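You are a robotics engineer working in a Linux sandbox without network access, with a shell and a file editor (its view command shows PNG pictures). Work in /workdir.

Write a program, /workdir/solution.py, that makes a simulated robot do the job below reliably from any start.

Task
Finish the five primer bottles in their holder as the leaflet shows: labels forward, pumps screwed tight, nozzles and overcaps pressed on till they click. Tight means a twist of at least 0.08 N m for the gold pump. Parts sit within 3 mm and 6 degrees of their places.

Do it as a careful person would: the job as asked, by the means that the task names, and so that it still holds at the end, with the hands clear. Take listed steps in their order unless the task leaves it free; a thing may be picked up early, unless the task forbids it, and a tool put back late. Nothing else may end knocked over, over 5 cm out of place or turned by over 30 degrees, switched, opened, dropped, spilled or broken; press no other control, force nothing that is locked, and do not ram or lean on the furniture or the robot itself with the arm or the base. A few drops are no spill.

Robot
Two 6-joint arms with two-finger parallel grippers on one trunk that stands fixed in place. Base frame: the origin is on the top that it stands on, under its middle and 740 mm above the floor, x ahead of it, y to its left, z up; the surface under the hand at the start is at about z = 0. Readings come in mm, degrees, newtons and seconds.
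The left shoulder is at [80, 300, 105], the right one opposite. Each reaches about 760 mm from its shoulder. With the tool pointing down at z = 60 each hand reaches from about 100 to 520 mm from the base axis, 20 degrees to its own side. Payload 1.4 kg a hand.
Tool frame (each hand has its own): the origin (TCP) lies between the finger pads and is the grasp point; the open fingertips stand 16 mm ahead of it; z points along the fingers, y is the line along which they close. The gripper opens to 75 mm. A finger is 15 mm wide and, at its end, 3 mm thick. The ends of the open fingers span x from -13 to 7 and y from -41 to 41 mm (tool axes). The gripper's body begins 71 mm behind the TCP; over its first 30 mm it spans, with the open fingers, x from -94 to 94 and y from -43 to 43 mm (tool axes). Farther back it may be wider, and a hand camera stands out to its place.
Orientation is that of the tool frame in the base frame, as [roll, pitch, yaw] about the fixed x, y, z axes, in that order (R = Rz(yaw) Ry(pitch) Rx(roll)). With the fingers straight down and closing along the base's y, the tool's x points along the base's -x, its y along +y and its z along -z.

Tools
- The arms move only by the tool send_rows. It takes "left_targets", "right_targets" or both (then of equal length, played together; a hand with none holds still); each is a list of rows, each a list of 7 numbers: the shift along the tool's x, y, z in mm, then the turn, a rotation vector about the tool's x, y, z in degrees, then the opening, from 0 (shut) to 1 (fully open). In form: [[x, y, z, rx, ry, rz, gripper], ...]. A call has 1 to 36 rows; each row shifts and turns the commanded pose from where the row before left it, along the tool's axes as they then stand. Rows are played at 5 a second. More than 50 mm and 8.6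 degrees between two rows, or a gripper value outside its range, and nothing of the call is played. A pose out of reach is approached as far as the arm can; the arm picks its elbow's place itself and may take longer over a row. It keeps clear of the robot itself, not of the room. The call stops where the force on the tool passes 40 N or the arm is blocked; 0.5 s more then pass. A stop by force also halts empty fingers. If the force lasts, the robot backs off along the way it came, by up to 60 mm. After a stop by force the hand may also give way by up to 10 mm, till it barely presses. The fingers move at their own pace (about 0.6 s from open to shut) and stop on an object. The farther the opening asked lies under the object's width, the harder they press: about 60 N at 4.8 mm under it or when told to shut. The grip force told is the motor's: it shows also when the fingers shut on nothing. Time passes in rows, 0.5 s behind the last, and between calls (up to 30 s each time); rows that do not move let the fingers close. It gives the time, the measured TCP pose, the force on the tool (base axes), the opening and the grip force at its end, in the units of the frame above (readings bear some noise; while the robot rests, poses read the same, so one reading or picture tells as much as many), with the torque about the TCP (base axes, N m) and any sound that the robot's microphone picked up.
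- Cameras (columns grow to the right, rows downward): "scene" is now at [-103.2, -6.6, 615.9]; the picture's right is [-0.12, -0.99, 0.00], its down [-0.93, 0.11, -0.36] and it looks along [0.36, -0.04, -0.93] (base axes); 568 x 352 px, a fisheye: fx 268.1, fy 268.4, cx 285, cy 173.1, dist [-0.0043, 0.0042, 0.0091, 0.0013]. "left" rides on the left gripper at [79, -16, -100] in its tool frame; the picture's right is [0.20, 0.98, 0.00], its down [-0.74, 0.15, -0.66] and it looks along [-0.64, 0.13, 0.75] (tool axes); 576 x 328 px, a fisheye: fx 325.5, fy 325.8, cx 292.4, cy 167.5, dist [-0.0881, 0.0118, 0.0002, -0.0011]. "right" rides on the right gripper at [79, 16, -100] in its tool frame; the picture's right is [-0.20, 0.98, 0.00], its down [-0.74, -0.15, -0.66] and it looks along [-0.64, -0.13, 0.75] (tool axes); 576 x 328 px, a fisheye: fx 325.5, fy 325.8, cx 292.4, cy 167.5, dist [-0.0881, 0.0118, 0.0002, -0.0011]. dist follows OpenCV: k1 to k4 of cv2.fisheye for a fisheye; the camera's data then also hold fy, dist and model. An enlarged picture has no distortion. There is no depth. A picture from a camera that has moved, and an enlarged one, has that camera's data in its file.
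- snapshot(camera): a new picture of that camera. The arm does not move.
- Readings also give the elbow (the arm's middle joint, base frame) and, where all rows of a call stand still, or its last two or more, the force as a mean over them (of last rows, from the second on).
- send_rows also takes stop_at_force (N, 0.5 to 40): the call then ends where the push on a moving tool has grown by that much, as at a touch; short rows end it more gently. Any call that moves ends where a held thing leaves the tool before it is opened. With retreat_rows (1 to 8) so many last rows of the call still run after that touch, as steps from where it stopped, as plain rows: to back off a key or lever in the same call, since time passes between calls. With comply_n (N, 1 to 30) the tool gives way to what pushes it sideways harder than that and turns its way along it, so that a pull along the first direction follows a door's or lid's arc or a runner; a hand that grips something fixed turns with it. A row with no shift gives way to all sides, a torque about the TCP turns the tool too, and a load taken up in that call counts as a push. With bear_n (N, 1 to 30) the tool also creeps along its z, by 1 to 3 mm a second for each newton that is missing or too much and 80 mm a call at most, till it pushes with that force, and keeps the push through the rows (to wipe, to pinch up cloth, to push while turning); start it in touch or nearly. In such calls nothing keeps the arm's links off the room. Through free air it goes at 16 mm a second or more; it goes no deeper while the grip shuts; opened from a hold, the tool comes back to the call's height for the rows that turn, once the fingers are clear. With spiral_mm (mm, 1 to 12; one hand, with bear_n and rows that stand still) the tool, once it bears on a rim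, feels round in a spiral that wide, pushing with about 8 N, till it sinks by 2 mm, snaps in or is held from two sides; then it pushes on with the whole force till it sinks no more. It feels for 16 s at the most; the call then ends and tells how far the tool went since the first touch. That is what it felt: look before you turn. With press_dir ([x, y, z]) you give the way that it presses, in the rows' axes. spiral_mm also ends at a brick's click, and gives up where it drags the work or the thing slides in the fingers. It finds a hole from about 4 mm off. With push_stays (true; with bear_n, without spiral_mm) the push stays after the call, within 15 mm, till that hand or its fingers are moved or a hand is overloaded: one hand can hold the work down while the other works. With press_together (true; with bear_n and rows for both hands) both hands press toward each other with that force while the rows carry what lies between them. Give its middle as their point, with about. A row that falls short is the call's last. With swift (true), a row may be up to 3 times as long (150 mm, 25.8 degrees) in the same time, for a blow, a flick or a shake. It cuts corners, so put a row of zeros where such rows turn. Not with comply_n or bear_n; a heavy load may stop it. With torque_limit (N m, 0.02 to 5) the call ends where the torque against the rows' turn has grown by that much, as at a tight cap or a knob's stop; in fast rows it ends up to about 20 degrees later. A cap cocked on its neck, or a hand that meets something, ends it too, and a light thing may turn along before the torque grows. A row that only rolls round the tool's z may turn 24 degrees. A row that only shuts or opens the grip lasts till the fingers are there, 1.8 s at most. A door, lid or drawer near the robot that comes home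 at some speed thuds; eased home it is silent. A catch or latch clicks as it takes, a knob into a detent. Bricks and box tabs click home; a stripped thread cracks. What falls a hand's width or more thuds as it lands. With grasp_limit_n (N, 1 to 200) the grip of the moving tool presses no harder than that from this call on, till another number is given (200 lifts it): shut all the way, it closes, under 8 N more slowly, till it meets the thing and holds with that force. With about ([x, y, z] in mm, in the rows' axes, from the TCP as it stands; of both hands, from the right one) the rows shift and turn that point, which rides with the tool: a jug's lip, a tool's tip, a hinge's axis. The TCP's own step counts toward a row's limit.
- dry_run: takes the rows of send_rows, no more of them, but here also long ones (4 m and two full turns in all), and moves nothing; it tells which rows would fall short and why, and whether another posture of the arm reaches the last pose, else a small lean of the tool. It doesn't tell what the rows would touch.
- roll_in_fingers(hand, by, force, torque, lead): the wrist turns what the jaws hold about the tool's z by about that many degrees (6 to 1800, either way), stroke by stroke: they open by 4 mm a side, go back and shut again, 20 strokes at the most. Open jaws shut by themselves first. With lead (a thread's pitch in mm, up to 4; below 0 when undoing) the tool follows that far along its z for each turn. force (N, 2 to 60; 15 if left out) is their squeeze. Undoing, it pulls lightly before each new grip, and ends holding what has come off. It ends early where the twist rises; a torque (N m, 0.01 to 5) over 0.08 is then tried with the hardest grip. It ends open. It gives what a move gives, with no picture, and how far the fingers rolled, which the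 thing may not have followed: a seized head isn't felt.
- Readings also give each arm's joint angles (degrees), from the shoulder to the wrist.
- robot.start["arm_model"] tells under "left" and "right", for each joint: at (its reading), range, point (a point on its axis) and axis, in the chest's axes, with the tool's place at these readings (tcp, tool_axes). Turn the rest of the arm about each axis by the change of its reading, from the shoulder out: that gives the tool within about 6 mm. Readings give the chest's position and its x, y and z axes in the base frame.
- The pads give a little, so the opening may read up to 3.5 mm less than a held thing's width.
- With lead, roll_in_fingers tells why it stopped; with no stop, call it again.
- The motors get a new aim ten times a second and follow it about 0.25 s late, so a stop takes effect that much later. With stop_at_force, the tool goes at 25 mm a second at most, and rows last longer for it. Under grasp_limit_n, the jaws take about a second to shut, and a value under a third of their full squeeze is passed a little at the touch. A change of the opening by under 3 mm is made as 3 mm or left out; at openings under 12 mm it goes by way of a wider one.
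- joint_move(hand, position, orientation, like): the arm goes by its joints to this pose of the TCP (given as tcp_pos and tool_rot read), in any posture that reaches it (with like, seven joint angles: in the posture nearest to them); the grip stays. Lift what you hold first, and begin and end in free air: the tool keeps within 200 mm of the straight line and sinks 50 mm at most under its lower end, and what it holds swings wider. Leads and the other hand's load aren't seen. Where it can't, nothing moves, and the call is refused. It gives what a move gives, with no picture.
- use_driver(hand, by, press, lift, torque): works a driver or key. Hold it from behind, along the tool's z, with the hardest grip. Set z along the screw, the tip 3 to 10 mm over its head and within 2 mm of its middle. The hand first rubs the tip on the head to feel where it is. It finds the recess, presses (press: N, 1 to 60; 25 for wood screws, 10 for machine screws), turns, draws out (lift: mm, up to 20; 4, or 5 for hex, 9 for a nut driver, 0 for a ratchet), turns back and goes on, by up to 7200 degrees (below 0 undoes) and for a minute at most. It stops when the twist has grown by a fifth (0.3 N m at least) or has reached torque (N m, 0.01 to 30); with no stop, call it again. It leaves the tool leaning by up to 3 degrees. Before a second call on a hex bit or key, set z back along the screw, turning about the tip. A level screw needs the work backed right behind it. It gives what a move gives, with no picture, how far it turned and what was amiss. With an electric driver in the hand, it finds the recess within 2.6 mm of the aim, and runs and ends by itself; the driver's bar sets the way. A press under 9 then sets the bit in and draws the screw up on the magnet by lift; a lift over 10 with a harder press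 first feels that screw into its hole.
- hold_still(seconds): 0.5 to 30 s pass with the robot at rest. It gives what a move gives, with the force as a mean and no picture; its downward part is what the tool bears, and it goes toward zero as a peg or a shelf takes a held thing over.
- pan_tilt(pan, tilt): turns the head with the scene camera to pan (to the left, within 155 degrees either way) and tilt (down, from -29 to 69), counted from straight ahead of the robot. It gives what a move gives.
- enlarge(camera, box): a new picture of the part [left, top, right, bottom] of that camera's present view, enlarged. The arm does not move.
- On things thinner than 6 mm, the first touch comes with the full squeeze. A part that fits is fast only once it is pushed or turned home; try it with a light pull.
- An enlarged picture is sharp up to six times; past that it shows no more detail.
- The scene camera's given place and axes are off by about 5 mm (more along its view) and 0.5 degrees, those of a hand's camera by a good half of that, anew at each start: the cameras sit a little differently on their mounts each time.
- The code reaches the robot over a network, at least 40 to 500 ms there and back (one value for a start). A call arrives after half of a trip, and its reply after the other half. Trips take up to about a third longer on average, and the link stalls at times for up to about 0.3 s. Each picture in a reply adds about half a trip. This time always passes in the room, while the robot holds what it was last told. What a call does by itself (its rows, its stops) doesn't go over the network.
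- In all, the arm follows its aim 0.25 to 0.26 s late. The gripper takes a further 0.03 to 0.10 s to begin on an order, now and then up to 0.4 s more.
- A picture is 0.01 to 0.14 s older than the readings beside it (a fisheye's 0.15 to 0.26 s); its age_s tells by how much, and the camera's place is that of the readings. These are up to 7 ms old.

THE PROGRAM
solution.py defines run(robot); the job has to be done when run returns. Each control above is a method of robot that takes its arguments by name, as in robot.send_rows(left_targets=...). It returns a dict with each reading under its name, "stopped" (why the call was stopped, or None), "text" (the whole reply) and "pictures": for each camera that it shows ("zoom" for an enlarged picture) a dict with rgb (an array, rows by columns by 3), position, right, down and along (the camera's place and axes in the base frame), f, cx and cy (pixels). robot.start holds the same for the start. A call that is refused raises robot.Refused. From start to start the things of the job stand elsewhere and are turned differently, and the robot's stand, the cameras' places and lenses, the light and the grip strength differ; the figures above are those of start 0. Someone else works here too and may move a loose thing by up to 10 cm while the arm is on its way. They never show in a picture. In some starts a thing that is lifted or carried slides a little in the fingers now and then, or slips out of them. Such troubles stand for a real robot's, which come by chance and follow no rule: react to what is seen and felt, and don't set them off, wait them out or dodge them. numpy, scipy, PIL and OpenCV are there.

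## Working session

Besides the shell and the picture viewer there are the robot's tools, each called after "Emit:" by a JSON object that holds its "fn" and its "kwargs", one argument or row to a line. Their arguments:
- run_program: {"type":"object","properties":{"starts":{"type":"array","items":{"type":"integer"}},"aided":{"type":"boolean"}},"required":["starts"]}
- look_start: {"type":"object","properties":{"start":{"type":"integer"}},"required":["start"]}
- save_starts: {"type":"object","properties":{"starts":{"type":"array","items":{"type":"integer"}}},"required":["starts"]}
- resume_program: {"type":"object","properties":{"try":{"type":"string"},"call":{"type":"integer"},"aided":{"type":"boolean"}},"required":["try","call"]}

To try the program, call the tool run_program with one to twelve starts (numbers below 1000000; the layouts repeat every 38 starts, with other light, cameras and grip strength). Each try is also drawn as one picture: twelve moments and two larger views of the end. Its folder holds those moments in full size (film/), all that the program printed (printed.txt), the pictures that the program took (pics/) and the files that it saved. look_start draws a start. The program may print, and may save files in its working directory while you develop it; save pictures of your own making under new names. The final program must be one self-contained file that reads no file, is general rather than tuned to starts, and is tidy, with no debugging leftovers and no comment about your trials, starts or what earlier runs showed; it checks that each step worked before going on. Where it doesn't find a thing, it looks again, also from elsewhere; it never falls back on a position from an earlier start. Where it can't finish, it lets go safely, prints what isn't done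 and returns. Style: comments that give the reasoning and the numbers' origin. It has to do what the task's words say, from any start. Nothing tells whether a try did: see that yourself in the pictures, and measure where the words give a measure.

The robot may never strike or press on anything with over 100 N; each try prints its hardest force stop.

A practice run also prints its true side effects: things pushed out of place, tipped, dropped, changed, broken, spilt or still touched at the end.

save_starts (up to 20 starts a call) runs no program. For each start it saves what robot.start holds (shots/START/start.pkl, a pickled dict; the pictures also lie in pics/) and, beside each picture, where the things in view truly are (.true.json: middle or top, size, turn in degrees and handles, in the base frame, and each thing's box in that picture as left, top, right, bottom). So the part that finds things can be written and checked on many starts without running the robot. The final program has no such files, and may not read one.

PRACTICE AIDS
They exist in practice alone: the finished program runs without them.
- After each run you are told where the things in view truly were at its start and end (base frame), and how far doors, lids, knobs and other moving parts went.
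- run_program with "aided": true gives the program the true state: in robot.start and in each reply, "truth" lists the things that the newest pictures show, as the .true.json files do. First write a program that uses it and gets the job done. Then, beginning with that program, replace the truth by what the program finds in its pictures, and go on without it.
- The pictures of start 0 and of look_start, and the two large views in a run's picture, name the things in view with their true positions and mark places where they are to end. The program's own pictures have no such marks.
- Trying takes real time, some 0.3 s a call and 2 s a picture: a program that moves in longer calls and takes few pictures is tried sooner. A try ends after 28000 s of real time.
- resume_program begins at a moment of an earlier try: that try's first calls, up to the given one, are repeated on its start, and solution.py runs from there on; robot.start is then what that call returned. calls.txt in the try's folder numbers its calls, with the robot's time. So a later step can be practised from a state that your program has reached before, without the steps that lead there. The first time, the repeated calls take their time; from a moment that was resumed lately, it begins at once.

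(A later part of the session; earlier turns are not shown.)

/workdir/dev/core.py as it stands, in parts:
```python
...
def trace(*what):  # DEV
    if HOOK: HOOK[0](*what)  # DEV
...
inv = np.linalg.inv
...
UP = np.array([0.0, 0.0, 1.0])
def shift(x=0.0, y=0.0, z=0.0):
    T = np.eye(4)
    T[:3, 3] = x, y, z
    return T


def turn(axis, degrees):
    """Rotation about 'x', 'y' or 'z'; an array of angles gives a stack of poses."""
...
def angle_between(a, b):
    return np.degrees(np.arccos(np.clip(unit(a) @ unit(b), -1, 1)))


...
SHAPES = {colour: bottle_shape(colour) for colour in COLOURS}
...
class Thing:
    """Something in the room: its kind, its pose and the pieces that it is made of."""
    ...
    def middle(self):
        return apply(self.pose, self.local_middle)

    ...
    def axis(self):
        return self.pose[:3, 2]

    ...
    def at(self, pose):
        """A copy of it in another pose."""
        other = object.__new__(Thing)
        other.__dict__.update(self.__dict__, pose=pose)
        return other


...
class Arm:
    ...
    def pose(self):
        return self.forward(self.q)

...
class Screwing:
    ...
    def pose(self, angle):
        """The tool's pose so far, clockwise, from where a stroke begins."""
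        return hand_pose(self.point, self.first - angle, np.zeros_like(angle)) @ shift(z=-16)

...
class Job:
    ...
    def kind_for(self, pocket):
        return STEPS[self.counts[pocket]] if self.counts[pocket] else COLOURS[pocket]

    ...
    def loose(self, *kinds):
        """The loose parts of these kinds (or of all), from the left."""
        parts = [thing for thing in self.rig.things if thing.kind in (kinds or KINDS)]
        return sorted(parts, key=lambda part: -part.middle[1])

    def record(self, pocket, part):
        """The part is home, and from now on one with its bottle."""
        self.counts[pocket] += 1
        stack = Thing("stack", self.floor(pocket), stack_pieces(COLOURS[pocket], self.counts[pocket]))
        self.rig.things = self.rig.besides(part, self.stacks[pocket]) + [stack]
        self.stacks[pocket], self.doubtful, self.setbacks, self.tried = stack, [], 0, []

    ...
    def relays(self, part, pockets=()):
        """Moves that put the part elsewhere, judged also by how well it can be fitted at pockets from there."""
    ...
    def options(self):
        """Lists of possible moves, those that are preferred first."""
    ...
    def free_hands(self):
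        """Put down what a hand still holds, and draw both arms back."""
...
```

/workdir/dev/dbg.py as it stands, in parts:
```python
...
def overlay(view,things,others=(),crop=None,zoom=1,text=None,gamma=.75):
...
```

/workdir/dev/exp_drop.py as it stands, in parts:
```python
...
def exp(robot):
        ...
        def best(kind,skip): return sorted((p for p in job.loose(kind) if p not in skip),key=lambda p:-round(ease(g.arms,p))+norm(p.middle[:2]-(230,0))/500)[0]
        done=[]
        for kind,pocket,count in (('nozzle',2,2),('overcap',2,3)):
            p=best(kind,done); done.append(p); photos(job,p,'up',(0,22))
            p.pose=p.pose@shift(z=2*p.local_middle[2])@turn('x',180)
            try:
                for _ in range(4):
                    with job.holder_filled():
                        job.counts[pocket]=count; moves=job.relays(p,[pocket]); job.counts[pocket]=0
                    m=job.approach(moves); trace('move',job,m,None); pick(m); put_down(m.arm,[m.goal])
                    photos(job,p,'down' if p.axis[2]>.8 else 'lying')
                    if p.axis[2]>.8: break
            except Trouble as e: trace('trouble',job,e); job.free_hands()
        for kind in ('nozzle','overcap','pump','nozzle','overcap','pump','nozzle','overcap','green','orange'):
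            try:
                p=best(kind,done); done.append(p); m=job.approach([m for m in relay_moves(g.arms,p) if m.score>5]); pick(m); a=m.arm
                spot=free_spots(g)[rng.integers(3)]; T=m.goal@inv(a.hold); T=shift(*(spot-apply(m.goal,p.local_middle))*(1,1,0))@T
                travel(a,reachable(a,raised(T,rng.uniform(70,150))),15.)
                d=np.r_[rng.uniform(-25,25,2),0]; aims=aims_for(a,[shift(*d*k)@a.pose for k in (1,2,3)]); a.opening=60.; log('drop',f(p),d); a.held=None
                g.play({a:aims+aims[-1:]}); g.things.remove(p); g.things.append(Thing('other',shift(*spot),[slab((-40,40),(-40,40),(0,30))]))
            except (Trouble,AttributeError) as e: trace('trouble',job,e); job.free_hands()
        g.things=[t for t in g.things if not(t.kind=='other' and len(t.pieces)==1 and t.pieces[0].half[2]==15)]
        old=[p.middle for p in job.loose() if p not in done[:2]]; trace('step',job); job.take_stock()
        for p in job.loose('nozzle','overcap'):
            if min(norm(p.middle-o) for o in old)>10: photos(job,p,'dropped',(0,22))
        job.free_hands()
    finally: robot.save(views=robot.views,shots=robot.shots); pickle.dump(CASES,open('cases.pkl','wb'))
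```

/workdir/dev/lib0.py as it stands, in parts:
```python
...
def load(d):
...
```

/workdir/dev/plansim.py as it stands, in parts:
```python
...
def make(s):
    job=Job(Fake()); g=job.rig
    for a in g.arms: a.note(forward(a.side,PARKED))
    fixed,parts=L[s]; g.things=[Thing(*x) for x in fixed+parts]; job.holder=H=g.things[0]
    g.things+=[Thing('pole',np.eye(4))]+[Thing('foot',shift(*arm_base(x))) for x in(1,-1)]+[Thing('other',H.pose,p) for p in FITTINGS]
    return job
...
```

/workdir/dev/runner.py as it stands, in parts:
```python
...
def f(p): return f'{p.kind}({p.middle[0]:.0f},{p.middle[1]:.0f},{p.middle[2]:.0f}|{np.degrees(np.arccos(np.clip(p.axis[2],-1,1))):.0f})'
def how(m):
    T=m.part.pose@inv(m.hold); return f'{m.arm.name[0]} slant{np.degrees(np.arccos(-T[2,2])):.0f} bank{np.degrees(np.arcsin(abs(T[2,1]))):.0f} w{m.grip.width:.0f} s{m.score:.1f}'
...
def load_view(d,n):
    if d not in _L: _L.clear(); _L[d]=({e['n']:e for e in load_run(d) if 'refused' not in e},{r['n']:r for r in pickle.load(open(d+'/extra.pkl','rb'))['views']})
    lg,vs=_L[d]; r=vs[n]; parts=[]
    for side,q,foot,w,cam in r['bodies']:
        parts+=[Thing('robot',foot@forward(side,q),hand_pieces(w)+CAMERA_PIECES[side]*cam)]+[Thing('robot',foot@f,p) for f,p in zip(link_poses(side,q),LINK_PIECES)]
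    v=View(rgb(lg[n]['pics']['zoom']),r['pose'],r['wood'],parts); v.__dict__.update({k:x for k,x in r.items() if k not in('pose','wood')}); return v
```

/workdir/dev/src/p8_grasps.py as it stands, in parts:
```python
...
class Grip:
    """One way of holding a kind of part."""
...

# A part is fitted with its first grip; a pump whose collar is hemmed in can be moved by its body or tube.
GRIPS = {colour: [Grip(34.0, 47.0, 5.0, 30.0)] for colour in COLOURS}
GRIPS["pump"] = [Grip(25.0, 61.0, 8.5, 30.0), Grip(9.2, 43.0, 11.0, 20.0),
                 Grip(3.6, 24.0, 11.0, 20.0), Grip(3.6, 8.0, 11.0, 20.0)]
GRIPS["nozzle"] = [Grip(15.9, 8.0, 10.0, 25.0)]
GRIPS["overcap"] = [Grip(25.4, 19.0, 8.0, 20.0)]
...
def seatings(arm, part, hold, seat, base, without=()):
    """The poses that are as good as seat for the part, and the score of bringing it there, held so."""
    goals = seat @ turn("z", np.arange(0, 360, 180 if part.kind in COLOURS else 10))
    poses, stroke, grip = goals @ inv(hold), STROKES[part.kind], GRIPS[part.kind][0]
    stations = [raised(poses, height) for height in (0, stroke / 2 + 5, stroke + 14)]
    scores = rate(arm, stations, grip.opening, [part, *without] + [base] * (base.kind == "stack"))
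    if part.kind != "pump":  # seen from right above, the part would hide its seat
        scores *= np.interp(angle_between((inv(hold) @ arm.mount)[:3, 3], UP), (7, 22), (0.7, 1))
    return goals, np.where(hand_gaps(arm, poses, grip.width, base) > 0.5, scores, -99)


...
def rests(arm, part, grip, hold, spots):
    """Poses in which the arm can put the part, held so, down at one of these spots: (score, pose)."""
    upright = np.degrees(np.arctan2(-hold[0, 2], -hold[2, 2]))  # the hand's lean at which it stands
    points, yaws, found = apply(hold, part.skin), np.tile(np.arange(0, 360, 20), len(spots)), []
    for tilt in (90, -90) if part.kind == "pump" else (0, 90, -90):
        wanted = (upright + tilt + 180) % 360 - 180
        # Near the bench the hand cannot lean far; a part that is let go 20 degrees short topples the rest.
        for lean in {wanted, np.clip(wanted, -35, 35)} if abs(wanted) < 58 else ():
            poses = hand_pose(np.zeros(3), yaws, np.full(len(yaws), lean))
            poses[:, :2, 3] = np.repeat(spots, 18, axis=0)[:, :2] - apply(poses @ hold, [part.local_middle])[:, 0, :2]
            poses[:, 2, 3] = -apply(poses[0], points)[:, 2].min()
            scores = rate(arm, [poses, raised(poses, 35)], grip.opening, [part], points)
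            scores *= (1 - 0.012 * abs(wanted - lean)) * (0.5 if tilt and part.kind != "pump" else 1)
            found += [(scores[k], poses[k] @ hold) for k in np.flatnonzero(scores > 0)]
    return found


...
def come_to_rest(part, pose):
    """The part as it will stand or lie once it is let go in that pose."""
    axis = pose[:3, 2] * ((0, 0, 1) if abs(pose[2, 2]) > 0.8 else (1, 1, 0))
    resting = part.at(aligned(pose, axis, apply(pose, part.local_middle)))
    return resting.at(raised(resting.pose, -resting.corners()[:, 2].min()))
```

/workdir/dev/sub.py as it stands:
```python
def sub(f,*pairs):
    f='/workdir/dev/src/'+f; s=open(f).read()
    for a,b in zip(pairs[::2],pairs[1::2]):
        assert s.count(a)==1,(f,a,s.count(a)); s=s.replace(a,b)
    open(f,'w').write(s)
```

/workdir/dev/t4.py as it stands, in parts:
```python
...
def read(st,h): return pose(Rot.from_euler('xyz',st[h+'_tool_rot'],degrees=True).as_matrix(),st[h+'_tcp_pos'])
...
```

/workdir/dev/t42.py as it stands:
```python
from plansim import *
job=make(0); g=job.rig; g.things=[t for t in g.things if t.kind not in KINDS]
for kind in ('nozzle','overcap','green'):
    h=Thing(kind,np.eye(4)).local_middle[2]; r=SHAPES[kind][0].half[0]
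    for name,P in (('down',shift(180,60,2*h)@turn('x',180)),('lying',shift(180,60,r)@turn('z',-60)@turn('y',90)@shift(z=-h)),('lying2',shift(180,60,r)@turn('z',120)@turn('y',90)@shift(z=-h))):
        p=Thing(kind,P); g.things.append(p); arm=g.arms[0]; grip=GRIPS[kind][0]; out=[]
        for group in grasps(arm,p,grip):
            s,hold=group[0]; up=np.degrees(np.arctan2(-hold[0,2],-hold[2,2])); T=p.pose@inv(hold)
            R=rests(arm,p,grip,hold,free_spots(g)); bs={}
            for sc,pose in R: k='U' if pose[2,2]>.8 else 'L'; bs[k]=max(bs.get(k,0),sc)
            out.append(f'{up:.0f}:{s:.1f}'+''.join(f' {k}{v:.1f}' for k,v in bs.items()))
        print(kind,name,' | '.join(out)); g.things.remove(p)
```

```bash
cd /workdir/dev; python - <<'E'
from sub import sub
sub('p8_grasps.py','''# A part is fitted with its first grip; a pump whose collar is hemmed in can be moved by its body or tube.
''','''# A part is fitted with its first grip. The others are for moving a pump whose collar is hemmed
# in, by its body or tube, and for turning over a nozzle that is upside down, by its rim.
''','''[Grip(15.9, 8.0, 10.0, 25.0)]''','''[Grip(15.9, 8.0, 10.0, 25.0), Grip(15.9, 4.5, 11.5, 25.0)]''',
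'''    for tilt in (90, -90) if part.kind == "pump" else (0, 90, -90):
        wanted = (upright + tilt + 180) % 360 - 180
        # Near the bench the hand cannot lean far; a part that is let go 20 degrees short topples the rest.
        for lean in {wanted, np.clip(wanted, -35, 35)} if abs(wanted) < 58 else ():
''','''    tipping = np.degrees(np.arctan2(part.pieces[0].half[0], part.local_middle[2]))
    for tilt in (90, -90) if part.kind == "pump" else (0, 90, -90):
        wanted = (upright + tilt + 180) % 360 - 180
        # Near the bench the hand cannot lean far; a part that is let go past its tipping point topples the rest.
        spare = min((90 - tipping if tilt else tipping) - 12, 30)
        for lean in {np.clip(wanted, -most, most) for most in (35, 54) if abs(wanted) < most + spare}:
''','''abs(pose[2, 2]) > 0.8 else (1, 1, 0))''','''abs(pose[2, 2]) > 0.7 else (1, 1, 0))''')
E
python build.py; python t42.py; cat > t43.py <<'E'
from plansim import *
rng=np.random.default_rng(int(sys.argv[1]))
for kind,count in (('nozzle',2),('overcap',3),('orange',0)):
  for name in ('down','lying','lying'):
    job=make(rng.choice([0,1,3,7])); g=job.rig
    for c in range(4):
        for k in range(5):
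            if c<count or (c==count and k!=2): job.record(k,job.loose(job.kind_for(k))[0] if job.loose(job.kind_for(k)) else None)
    p=job.loose(kind)[0]; h=p.local_middle[2]; r=SHAPES[kind][0].half[0]; xy=p.middle[:2]
    p.pose=shift(*xy,2*h)@turn('x',180) if name=='down' else shift(*xy,r)@turn('z',rng.uniform(0,360))@turn('y',90)@shift(z=-h)
    out=[f(p)]; t0=time.time()
    for _ in range(6):
        m=next(filter(None,map(job.approach,job.options())),None)
        if m is None: out.append('FAIL'); break
        out.append(how(m)+'->'+(f(m.part.at(m.goal)) if m.pocket is None else 'home'))
        if m.pocket is not None: break
        m.part.pose=come_to_rest(m.part,m.goal).pose
    print(*out,f'{time.time()-t0:.0f}s',sep=' | ',flush=True)
E
(python t43.py 0 > o1.txt & python t43.py 1 > o2.txt; wait); cat o1.txt o2.txt
```

```text
nozzle down -180:11.2 | -172:11.3 | 172:11.2
nozzle lying 75:10.5 L5.7 | 83:11.0 L5.7 | 90:11.2 L5.6 | 98:11.3 L5.7 | 105:11.3 L5.7 | 113:11.2 L5.8 | 120:7.1 L5.8 | 128:2.5 L5.8 | 135:3.9 L5.8
nozzle lying2 -105:10.5 L5.7 | -97:11.0 L5.7 | -90:11.2 L5.6 | -82:11.3 L5.7 | -75:11.3 L5.7 | -68:11.2 L5.8 | -60:6.5 U7.7 L5.8 | -52:2.4 U7.9 L5.8 | -45:3.9 U3.3 L5.8
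overcap down -180:11.7 | -172:11.3 | -165:11.3 | -158:11.2 | -150:11.2 L3.8 | -142:11.1 L4.3 | -135:11.0 L4.8 | 142:3.6 L4.7 | 150:9.3 L4.1 | 158:10.6 | 165:11.2 | 172:11.2
overcap lying 75:10.9 L5.9 | 83:11.4 L5.9 | 90:11.8 L5.9 | 98:11.7 L5.9 | 105:11.6 L5.9 | 113:11.5 L5.9 | 120:8.3 L5.9 | 128:2.8 L5.9 | 135:4.2 L5.9
overcap lying2 -105:10.9 L5.9 | -97:11.5 L5.9 | -90:11.8 L5.9 | -82:11.7 L5.9 | -75:11.6 L5.9 | -68:11.5 L5.9 | -60:6.0 U8.1 L5.9 | -52:2.2 U9.1 L5.9 | -45:3.6 U10.0 L5.9
green down -180:11.8 | -180:11.8 | -172:11.7 | -172:11.7 | -165:11.3 | -165:11.6 | -158:6.1 | -158:11.5 | -150:0.8 L4.0 | -150:11.3 L4.0 | -142:8.0 L4.5 | -135:7.3 L5.0 | -128:9.7 L5.5 | 150:6.0 L4.1 | 158:10.9 | 165:11.6 | 165:10.6 | 172:11.6 | 172:11.3
green lying 75:10.4 L5.9 | 83:11.4 L5.9 | 90:11.8 L5.9 | 98:11.7 L5.9 | 105:11.6 L5.9 | 113:11.5 L5.9 | 120:10.4 L5.9 | 128:3.0 L5.9 | 135:7.7 L5.9
green lying2 -105:10.9 L5.9 | -97:11.5 L5.9 | -90:11.8 L5.9 | -82:11.7 L5.9 | -75:11.6 L5.9 | -68:11.3 L5.9 | -60:5.2 U10.3 L5.9 | -52:1.5 U11.1 L5.9 | -45:2.8 U11.3 L5.9
nozzle(325,-161,7|180) | l slant30 bank0 w16 s3.5->nozzle(285,300,9|115) | l slant15 bank0 w16 s11.2->home | 3s
nozzle(200,40,8|90) | l slant45 bank0 w16 s9.5->home | 0s
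nozzle(70,-72,8|90) | l slant15 bank0 w16 s8.1->home | 0s
overcap(172,-327,15|180) | r slant30 bank0 w25 s3.5->overcap(150,-60,17|115) | r slant8 bank0 w25 s11.5->home | 3s
overcap(172,-327,13|90) | r slant38 bank0 w25 s3.4->home | 3s
overcap(294,-370,13|90) | r slant30 bank0 w25 s11.4->home | 0s
orange(151,91,38|180) | l slant30 bank0 w34 s3.4->orange(345,300,24|115) | l slant30 bank0 w34 s10.3->home | 9s
orange(258,276,17|90) | l slant8 bank0 w34 s3.2->orange(450,210,17|90) | l slant30 bank0 w34 s10.3->home | 11s
orange(258,276,17|90) | l slant0 bank0 w34 s3.4->orange(150,105,17|90) | l slant0 bank0 w34 s4.7->orange(450,210,17|90) | l slant30 bank0 w34 s8.6->home | 14s
nozzle(70,-72,7|180) | r slant38 bank0 w16 s3.9->nozzle(150,0,9|108) | r slant8 bank0 w16 s10.5->home | 4s
nozzle(200,40,8|90) | r slant0 bank0 w16 s4.8->nozzle(150,-90,8|90) | l slant15 bank0 w16 s10.6->home | 5s
nozzle(102,-126,8|90) | r slant15 bank0 w16 s11.2->home | 0s
overcap(172,-327,15|180) | r slant30 bank0 w25 s3.5->overcap(150,-60,17|115) | r slant8 bank0 w25 s11.5->home | 3s
overcap(172,-327,13|90) | r slant38 bank0 w25 s1.7->overcap(450,-60,13|92) | l slant30 bank0 w25 s11.4->home | 3s
overcap(252,-309,13|90) | r slant8 bank0 w25 s11.5->home | 0s
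orange(425,172,38|180) | l slant45 bank0 w34 s4.6->orange(150,30,17|90) | r slant45 bank0 w34 s6.7->orange(165,165,40|10) | l slant8 bank0 w34 s11.5->home | 21s
orange(425,172,17|90) | l slant8 bank0 w34 s4.7->orange(165,165,17|90) | l slant38 bank0 w34 s8.1->home | 12s
orange(284,280,17|90) | l slant0 bank0 w34 s4.7->orange(150,75,17|90) | l slant38 bank0 w34 s8.5->orange(285,285,38|0) | l slant8 bank0 w34 s11.7->home | 13s
```

```bash
cd /workdir/dev; python - <<'E'
from sub import sub
sub('p8_grasps.py','''    if part.kind != "pump":  # seen from right above, the part would hide its seat
        scores *= np.interp(angle_between((inv(hold) @ arm.mount)[:3, 3], UP), (7, 22), (0.7, 1))
''','''    if part.kind != "pump":  # from right above the part hides its seat, and from the side that is out of the picture
        scores *= np.interp(angle_between((inv(hold) @ arm.mount)[:3, 3], UP), (7, 22, 78, 95), (0.7, 1, 1, 0.35))
''')
s=open('exp_drop.py').read().replace("except Trouble as e: trace('trouble',job,e); job.free_hands()","except (Trouble,AttributeError) as e: trace('trouble',job,e); job.free_hands()")
s=s.replace("if p.axis[2]>.8: break","if p.axis[2]>.8: break").replace("job.counts[pocket]=count; moves=job.relays(p,[pocket]); job.counts[pocket]=0","job.counts[pocket]=count; moves=job.relays(p,[pocket]); job.counts[pocket]=0\n                    moves=[m for m in moves if m.goal[2,2]>.7] or moves")
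open('exp_drop.py','w').write(s)
E
python build.py
```

```text
(no output)
```

Emit:
{"fn": "run_program", "kwargs": {
  "starts": [38,39,41,45]
}}

```text
start 38: the program ran to its end; ended at 803 s after 539 calls; force stops 0; side effects: none; picture: runs/030_start38/film.png
truly, at the start (base frame, mm): green primer bottle middle [292.0, 362.0, 38.0], turned 12.0 degrees; yellow primer bottle middle [423.0, 209.0, 38.0], turned 169.0 degrees; orange primer bottle middle [285.0, 285.0, 38.0], turned 2.0 degrees; pink primer bottle middle [209.0, 177.0, 38.0], turned -145.0 degrees; purple primer bottle middle [417.0, -66.0, 38.0], turned 22.0 degrees; gold pump middle [429.0, -19.0, 13.0], turned 13.0 degrees; white nozzle middle [213.0, 310.0, 7.0], turned -11.0 degrees; round overcap middle [145.0, -9.0, 15.0], turned -153.0 degrees; gold pump middle [483.0, -159.0, 12.0], turned 132.0 degrees; round overcap middle [172.0, -327.0, 15.0], turned -60.0 degrees; gold pump middle [150.0, -191.0, 12.0], turned 175.0 degrees; white nozzle middle [104.0, -122.0, 7.0], turned -68.0 degrees; round overcap middle [317.0, -298.0, 15.0], turned -124.0 degrees; gold pump middle [529.0, -294.0, 12.0], turned -41.0 degrees; white nozzle middle [155.0, 161.0, 7.0], turned 89.0 degrees; round overcap middle [238.0, -41.0, 15.0], turned -56.0 degrees
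truly, at the end (base frame, mm): green primer bottle middle [333.0, -183.0, 19.0], turned -64.0 degrees; yellow primer bottle middle [423.0, 209.0, 38.0], turned 168.0 degrees; orange primer bottle middle [269.0, 272.0, 38.0], turned 0.0 degrees; pink primer bottle middle [209.0, 177.0, 38.0], turned -145.0 degrees; purple primer bottle middle [417.0, -66.0, 38.0], turned 22.0 degrees; gold pump middle [130.0, 289.0, 12.0], turned -132.0 degrees; white nozzle middle [213.0, 310.0, 7.0], turned -11.0 degrees; round overcap middle [233.0, 15.0, 15.0], turned -176.0 degrees; gold pump middle [452.0, -148.0, 12.0], turned 90.0 degrees; white nozzle middle [450.0, 292.0, 7.0], turned 8.0 degrees; round overcap middle [172.0, -327.0, 15.0], turned -60.0 degrees; gold pump middle [150.0, -191.0, 12.0], turned 175.0 degrees; white nozzle middle [238.0, 387.0, 8.0], turned 6.0 degrees; round overcap middle [335.0, 172.0, 13.0], turned -144.0 degrees; gold pump middle [529.0, -294.0, 12.0], turned -41.0 degrees; white nozzle middle [151.0, 78.0, 7.0], turned 134.0 degrees

start 39: the program ran to its end; ended at 924 s after 536 calls; force stops 0; side effects: none; picture: runs/030_start39/film.png
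truly, at the start (base frame, mm): green primer bottle middle [385.0, 267.0, 38.0], turned 159.0 degrees; yellow primer bottle middle [457.0, 328.0, 38.0], turned -82.0 degrees; orange primer bottle middle [425.0, 185.0, 38.0], turned -35.0 degrees; pink primer bottle middle [93.0, 152.0, 38.0], turned 128.0 degrees; purple primer bottle middle [476.0, 42.0, 38.0], turned 66.0 degrees; gold pump middle [454.0, -131.0, 12.0], turned 80.0 degrees; round overcap middle [308.0, -248.0, 15.0], turned 113.0 degrees; gold pump middle [260.0, -140.0, 13.0], turned -40.0 degrees; white nozzle middle [68.0, -62.0, 7.0], turned -91.0 degrees; round overcap middle [250.0, -298.0, 15.0], turned 162.0 degrees; gold pump middle [530.0, -260.0, 12.0], turned 83.0 degrees; white nozzle middle [280.0, 313.0, 7.0], turned -40.0 degrees; round overcap middle [426.0, -77.0, 15.0], turned 116.0 degrees; gold pump middle [386.0, 83.0, 12.0], turned -161.0 degrees; round overcap middle [421.0, -6.0, 15.0], turned -169.0 degrees; gold pump middle [168.0, -94.0, 12.0], turned -75.0 degrees
truly, at the end (base frame, mm): green primer bottle middle [136.0, 1.0, 17.0], turned 147.0 degrees; yellow primer bottle middle [457.0, 328.0, 38.0], turned -82.0 degrees; orange primer bottle middle [509.0, -127.0, 17.0], turned -172.0 degrees; pink primer bottle middle [100.0, 153.0, 38.0], turned 127.0 degrees; purple primer bottle middle [476.0, 42.0, 38.0], turned 66.0 degrees; gold pump middle [448.0, -38.0, 12.0], turned 94.0 degrees; white nozzle middle [201.0, -58.0, 7.0], turned 56.0 degrees; round overcap middle [162.0, -164.0, 15.0], turned -34.0 degrees; gold pump middle [260.0, -140.0, 13.0], turned -40.0 degrees; white nozzle middle [68.0, -62.0, 7.0], turned -91.0 degrees; round overcap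 middle [224.0, -283.0, 15.0], turned 126.0 degrees; gold pump middle [530.0, -260.0, 12.0], turned 83.0 degrees; white nozzle middle [194.0, 150.0, 7.0], turned 26.0 degrees; round overcap middle [69.0, -18.0, 13.0], turned 123.0 degrees; gold pump middle [390.0, -281.0, 12.0], turned 134.0 degrees; white nozzle middle [162.0, 106.0, 7.0], turned 121.0 degrees

start 41: the program ran to its end; ended at 757 s after 493 calls; force stops 0; side effects: none; picture: runs/030_start41/film.png
truly, at the start (base frame, mm): green primer bottle middle [353.0, 171.0, 38.0], turned -96.0 degrees; yellow primer bottle middle [298.0, 418.0, 38.0], turned 23.0 degrees; orange primer bottle middle [253.0, 286.0, 38.0], turned 59.0 degrees; pink primer bottle middle [385.0, 474.0, 38.0], turned 74.0 degrees; purple primer bottle middle [287.0, 349.0, 38.0], turned 24.0 degrees; gold pump middle [111.0, -159.0, 12.0], turned -149.0 degrees; white nozzle middle [442.0, 332.0, 7.0], turned -26.0 degrees; round overcap middle [136.0, -220.0, 15.0], turned 128.0 degrees; gold pump middle [411.0, 98.0, 12.0], turned -89.0 degrees; white nozzle middle [239.0, 117.0, 7.0], turned 127.0 degrees; round overcap middle [533.0, -178.0, 15.0], turned 44.0 degrees; gold pump middle [169.0, -47.0, 12.0], turned 115.0 degrees; white nozzle middle [195.0, 47.0, 7.0], turned -131.0 degrees; round overcap middle [361.0, -350.0, 15.0], turned -160.0 degrees; gold pump middle [506.0, -72.0, 13.0], turned 82.0 degrees; white nozzle middle [185.0, 234.0, 7.0], turned -95.0 degrees
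truly, at the end (base frame, mm): green primer bottle middle [208.0, -18.0, 38.0], turned -150.0 degrees; yellow primer bottle middle [298.0, 418.0, 38.0], turned 23.0 degrees; orange primer bottle middle [208.0, 130.0, 38.0], turned -120.0 degrees; pink primer bottle middle [385.0, 474.0, 38.0], turned 74.0 degrees; purple primer bottle middle [287.0, 349.0, 38.0], turned 24.0 degrees; gold pump middle [111.0, -159.0, 12.0], turned -149.0 degrees; white nozzle middle [442.0, 332.0, 7.0], turned -26.0 degrees; round overcap middle [136.0, -220.0, 15.0], turned 128.0 degrees; gold pump middle [226.0, 350.0, 12.0], turned 162.0 degrees; white nozzle middle [251.0, -291.0, 8.0], turned -159.0 degrees; round overcap middle [421.0, -78.0, 13.0], turned 102.0 degrees; gold pump middle [283.0, -204.0, 12.0], turned 38.0 degrees; white nozzle middle [161.0, 153.0, 7.0], turned -72.0 degrees; round overcap middle [149.0, -123.0, 15.0], turned 110.0 degrees; gold pump middle [506.0, -72.0, 13.0], turned 82.0 degrees; round overcap middle [394.0, -11.0, 15.0], turned -117.0 degrees

start 45: the program ran to its end; ended at 884 s after 592 calls; force stops 0; side effects: none; picture: runs/030_start45/film.png
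truly, at the start (base frame, mm): green primer bottle middle [347.0, 123.0, 38.0], turned -89.0 degrees; yellow primer bottle middle [432.0, -91.0, 38.0], turned -117.0 degrees; orange primer bottle middle [144.0, 83.0, 38.0], turned -33.0 degrees; pink primer bottle middle [273.0, 233.0, 38.0], turned -41.0 degrees; purple primer bottle middle [429.0, 61.0, 38.0], turned -149.0 degrees; gold pump middle [398.0, -410.0, 12.0], turned 17.0 degrees; round overcap middle [218.0, -170.0, 15.0], turned 94.0 degrees; gold pump middle [191.0, -394.0, 12.0], turned -26.0 degrees; round overcap middle [283.0, -372.0, 15.0], turned -150.0 degrees; gold pump middle [498.0, -406.0, 12.0], turned 7.0 degrees; white nozzle middle [380.0, 73.0, 7.0], turned -94.0 degrees; round overcap middle [375.0, -86.0, 15.0], turned -97.0 degrees; gold pump middle [130.0, -136.0, 12.0], turned 104.0 degrees; white nozzle middle [313.0, -163.0, 7.0], turned 106.0 degrees; round overcap middle [512.0, -234.0, 15.0], turned 106.0 degrees; gold pump middle [303.0, -115.0, 12.0], turned -179.0 degrees
truly, at the end (base frame, mm): green primer bottle middle [369.0, 373.0, 17.0], turned -33.0 degrees; yellow primer bottle middle [432.0, -91.0, 38.0], turned -117.0 degrees; orange primer bottle middle [148.0, 89.0, 38.0], turned -30.0 degrees; pink primer bottle middle [273.0, 233.0, 38.0], turned -41.0 degrees; purple primer bottle middle [429.0, 61.0, 38.0], turned -149.0 degrees; gold pump middle [398.0, -410.0, 12.0], turned 17.0 degrees; white nozzle middle [423.0, 264.0, 7.0], turned -121.0 degrees; round overcap middle [218.0, -170.0, 15.0], turned 94.0 degrees; gold pump middle [358.0, -58.0, 12.0], turned -169.0 degrees; white nozzle middle [334.0, 291.0, 7.0], turned 53.0 degrees; round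 overcap middle [153.0, 313.0, 15.0], turned 112.0 degrees; gold pump middle [498.0, -406.0, 12.0], turned 7.0 degrees; white nozzle middle [209.0, 284.0, 7.0], turned 121.0 degrees; round overcap middle [418.0, 194.0, 15.0], turned -37.0 degrees; gold pump middle [75.0, 20.0, 12.0], turned -111.0 degrees; round overcap middle [357.0, 32.0, 15.0], turned 139.0 degrees
```

```bash
cd /workdir/runs; for s in 38 39 41 45; do echo "#### $s"; grep -E "^==|^!!|^drop|~~|^stock" 030_start$s/log.txt | sed -E "s/\[0, 0, 0, 0, 0\]//; s/ [0-9]+s [0-9]+r\]/]/; s/'//g" | awk '/^stock/{if(n++)print; next} /^drop/{printf "%s ",$2; next} {print substr($0,1,130)}'; done
```

```text
#### 38
== [112] nozzle(229,101,7|180) r slant38 bank0 w16 s5.1 -> nozzle(150,75,9|108) 
== [148] nozzle(152,76,8|90) l slant30 bank0 w16 s0.8 -> nozzle(450,285,10|25) 
== [191] overcap(237,-42,15|180) l slant45 bank0 w25 s5.6 -> overcap(375,300,15|100) 
== [224] overcap(375,299,13|90) l slant38 bank0 w25 s8.5 -> overcap(165,-90,18|17) 
nozzle(150,74,100|0)   [271] ~~ send_rows stopped=None heard: thud
!! [274] the overcap is not where it should be | stopped=None 2.03 times; it has an f, cx and cy of its own
  File "core.py", line 1859, in pick inspect(arm, part) ~~~~~~~^^^^^^^^^^^
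  File "core.py", line 1770, in inspect remeasure(view, part, arm.rig.besides(part), 12.0) ~~~~~~~~~^^^^^^^^^^^^^^^^^^^^^^^^^^^^^^
  File "core.py", line 1764, in remeasure part.pose = measure(view, part, others, reach, (reach, reach, *rest, 8), twists)        
  File "runner.py", line 43, in measure CASES.append(dict(what=measure,n=view.n,thing=freeze([thing])[0],others=freeze([o for o in
!! [294] the right arm cannot go straight there | stopped=None 
nozzle(375,308,118|47)   [322] ~~ send_rows stopped=None heard: thud
!! [337] the right arm cannot go straight there | stopped=None 
pump(169,244,126|85) !! [385] the left arm cannot go straight there | stopped=None 
overcap(427,138,139|33)   [413] ~~ send_rows stopped=None heard: thud
green(193,-138,152|11) !! [446] the left arm cannot go straight there | stopped=None 
stock [496] [nozzle(237,384,8|90)0.98, nozzle(212,307,7|0)0.95, nozzle(449,289,7|0)1.00, pump(128,287,12|90)0.74, orange(269,270,38|0)0.95, yellow(422,206,38|0)0.87, pink(209,175,38|0)0.86, overcap(333,169,13|90)0.81, nozzle(149,76,7|0)1.00, nozzle(434,74,7|0)1.00, overcap(232,13,15|0)0.83, overcap(196,-30,15|0)0.80, purple(416,-68,38|0)0.90, overcap(155,-92,15|0)0.82, pump(450,-151,12|90)0.94, green(332,-187,17|90)0.70, pump(148,-193,12|90)0.93, pump(238,-295,13|90)0.93, pump(526,-297,12|90)0.92, overcap(169,-330,15|0)0.89]
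#### 39
== [103] nozzle(216,5,7|180) r slant37 bank0 w16 s5.1 -> nozzle(150,-15,9|108) 
!! [110] the right hand has met something | stopped=None the right forearm leant on something, up to 8 N
  File "core.py", line 1865, in pick grasp(move) ~~~~~^^^^^^
  File "core.py", line 1846, in grasp steer(arm, T, 0.8) ~~~~~^^^^^^^^^^^^^
== [123] overcap(423,-10,15|180) r slant30 bank0 w25 s4.5 -> overcap(150,-15,18|115) 
== [158] overcap(150,-14,13|90) l slant37 bank0 w25 s9.1 -> overcap(165,195,18|17) 
!! [205] the left arm cannot go straight there | stopped=None 
overcap(151,-31,133|0)   [237] ~~ send_rows stopped=None heard: thud
!! [259] there is no clear way for the right arm | stopped=None right hand would fall short: row 26 (row 26: the arm would meet th
!! [286] the left arm cannot go straight there | stopped=None 
!! [317] the right arm cannot go straight there | stopped=None 
!! [350] the right arm cannot go straight there | stopped=None 
!! [376] the left arm cannot go straight there | stopped=None 
!! [403] there is no clear way for the right arm | stopped=None 1.95 times; it has an f, cx and cy of its own
green(196,57,171|3)   [431] ~~ send_rows stopped=None heard: thud
orange(438,-121,121|22) stock [511] [overcap(172,198,15|0)0.77, pink(103,152,38|0)0.97, nozzle(196,148,7|0)1.00, nozzle(164,104,7|0)1.00, nozzle(434,104,7|0)1.00, purple(479,38,38|0)0.90, overcap(71,-19,13|90)0.69, pump(449,-41,12|90)0.94, nozzle(203,-60,7|0)1.00, nozzle(69,-63,7|0)1.00, pump(168,-96,12|90)0.92, orange(511,-131,17|90)0.91, pump(262,-142,12|90)0.95, overcap(163,-166,15|0)0.84, overcap(558,-191,15|0)0.88, pump(530,-264,12|90)0.97, pump(390,-284,12|90)0.94, overcap(224,-286,15|0)0.84]
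#### 41
== [103] nozzle(194,50,7|180) r slant38 bank0 w16 s5.0 -> nozzle(225,-225,9|107) 
== [142] nozzle(226,-225,8|90) l slant30 bank0 w16 s7.6 -> nozzle(165,165,10|25) 
== [183] overcap(401,27,15|180) r slant38 bank0 w25 s4.9 -> overcap(285,-225,16|107) 
== [217] overcap(286,-225,13|90) l slant30 bank0 w25 s8.4 -> overcap(450,210,19|25) 
nozzle(229,-228,142|32)   [268] ~~ send_rows stopped=None heard: thud
!! [271] the overcap is not where it should be | stopped=None 2.20 times; it has an f, cx and cy of its own
  File "core.py", line 1859, in pick inspect(arm, part) ~~~~~~~^^^^^^^^^^^
  File "core.py", line 1770, in inspect remeasure(view, part, arm.rig.besides(part), 12.0) ~~~~~~~~~^^^^^^^^^^^^^^^^^^^^^^^^^^^^^^
  File "core.py", line 1764, in remeasure part.pose = measure(view, part, others, reach, (reach, reach, *rest, 8), twists)        
  File "runner.py", line 43, in measure CASES.append(dict(what=measure,n=view.n,thing=freeze([thing])[0],others=freeze([o for o in
pump(329,-227,152|88)   [291] ~~ send_rows stopped=None heard: thud
nozzle(153,57,104|0)   [312] ~~ send_rows stopped=None heard: thud
overcap(153,-105,155|1)   [328] ~~ send_rows stopped=None heard: thud
pump(164,299,163|90)   [344] ~~ send_rows stopped=None heard: thud
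nozzle(452,119,145|2)   [364] ~~ send_rows stopped=None heard: thud
overcap(404,-79,139|1)   [378] ~~ send_rows stopped=None heard: thud
green(209,-15,134|0) !! [408] the left arm cannot go straight there | stopped=None 
stock [437] [pink(386,474,38|0)0.93, yellow(299,419,38|0)0.87, pump(226,350,12|90)0.91, purple(287,350,38|0)0.79, nozzle(442,332,7|0)0.98, overcap(446,225,15|0)0.89, nozzle(160,155,7|0)1.00, orange(207,132,38|0)0.95, nozzle(440,108,7|0)1.00, nozzle(151,56,7|0)1.00, overcap(393,-11,15|0)0.84, green(208,-16,38|0)0.93, pump(504,-72,12|90)0.93, overcap(419,-77,13|90)0.88, overcap(148,-121,15|0)0.82, pump(108,-157,12|90)0.93, pump(281,-203,12|90)0.94, overcap(134,-218,15|0)0.85, pump(432,-267,12|90)0.96, nozzle(248,-290,7|0)0.82]
#### 45
== [104] nozzle(148,-34,7|180) l slant38 bank0 w16 s4.6 -> nozzle(405,300,9|107) 
== [137] nozzle(405,300,8|90) l slantnan bank0 w16 s6.4 -> nozzle(150,-0,7|90) 
== [169] nozzle(151,-1,8|90) l slant30 bank0 w16 s8.4 -> nozzle(420,180,9|25) 
!! [185] the nozzle is not in the fingers as it should be | stopped=None 1.86 times; it has an f, cx and cy of its own
  File "core.py", line 1867, in pick measure_hold(arm, look_at(arm, part.middle)) ~~~~~~~~~~~~^^^^^^^^^^^^^^^^^^^^^^^^^^^^^^^^
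  File "runner.py", line 45, in measure_hold p=arm.held; CASES.append(dict(what=hold,n=view.n,thing=freeze([p])[0],others=freeze([
== [208] overcap(375,-86,15|180) l slant38 bank0 w25 s4.9 -> overcap(420,300,16|107) 
== [242] overcap(421,300,13|90) l slant0 bank0 w25 s6.4 -> overcap(150,0,12|90) 
== [274] overcap(150,-1,13|90) l slant30 bank0 w25 s8.6 -> overcap(420,180,19|25) 
!! [322] the left arm cannot go straight there | stopped=None 
!! [353] the right arm cannot go straight there | stopped=None 
pump(149,-1,114|90) !! [394] the right arm cannot go straight there | stopped=None 
!! [423] the right arm cannot go straight there | stopped=None 
!! [446] there is no clear way for the right arm | stopped=None 1.72 times; it has an f, cx and cy of its own
!! [473] the left arm does not reach there | stopped=None 1.81 times; it has an f, cx and cy of its own
overcap(154,259,94|23) green(377,226,139|21)   [520] ~~ send_rows stopped=None heard: thud
!! [533] the right arm cannot go straight there | stopped=None 
stock [570] [green(371,373,17|90)0.91, overcap(155,314,15|0)0.87, nozzle(337,291,7|0)1.00, nozzle(211,285,7|0)0.83, nozzle(424,263,7|0)1.00, pink(275,233,38|0)0.99, overcap(419,194,15|0)0.88, orange(150,90,38|0)0.95, purple(430,61,38|0)0.85, nozzle(84,36,7|0)0.87, overcap(358,31,15|0)0.88, pump(76,21,12|90)0.84, nozzle(389,-13,7|0)1.00, pump(359,-59,12|90)0.98, yellow(434,-91,38|0)0.82, pump(303,-115,12|90)0.84, overcap(373,-149,15|0)0.86, overcap(218,-170,15|0)0.81, pump(497,-407,12|90)0.95, pump(397,-410,12|90)0.94]
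```

```bash
cd /workdir/dev; cat > t44.py <<'E'
from runner import *
kind=sys.argv[1]; ims=[]
for s in (38,39,41,45):
    d=f'/workdir/runs/030_start{s}'
    for n,tag,k,pose in pickle.load(open(d+'/extra.pkl','rb'))['shots']:
        if k==kind:
            v=load_view(d,n); p=Thing(k,pose); ims.append(overlay(v,[],crop=(p.middle,p.radius*1.45),zoom=128,text=f'{s} {n}\n{tag}',gamma=.7))
ims+=[np.zeros_like(ims[0])]*(-len(ims)%12)
cv2.imwrite('/workdir/pics/a.png',np.vstack([np.hstack(ims[i:i+12]) for i in range(0,len(ims),12)]))
E
python t44.py nozzle; cp ../pics/a.png ../pics/b.png; python t44.py overcap
```

```text
(no output)
```

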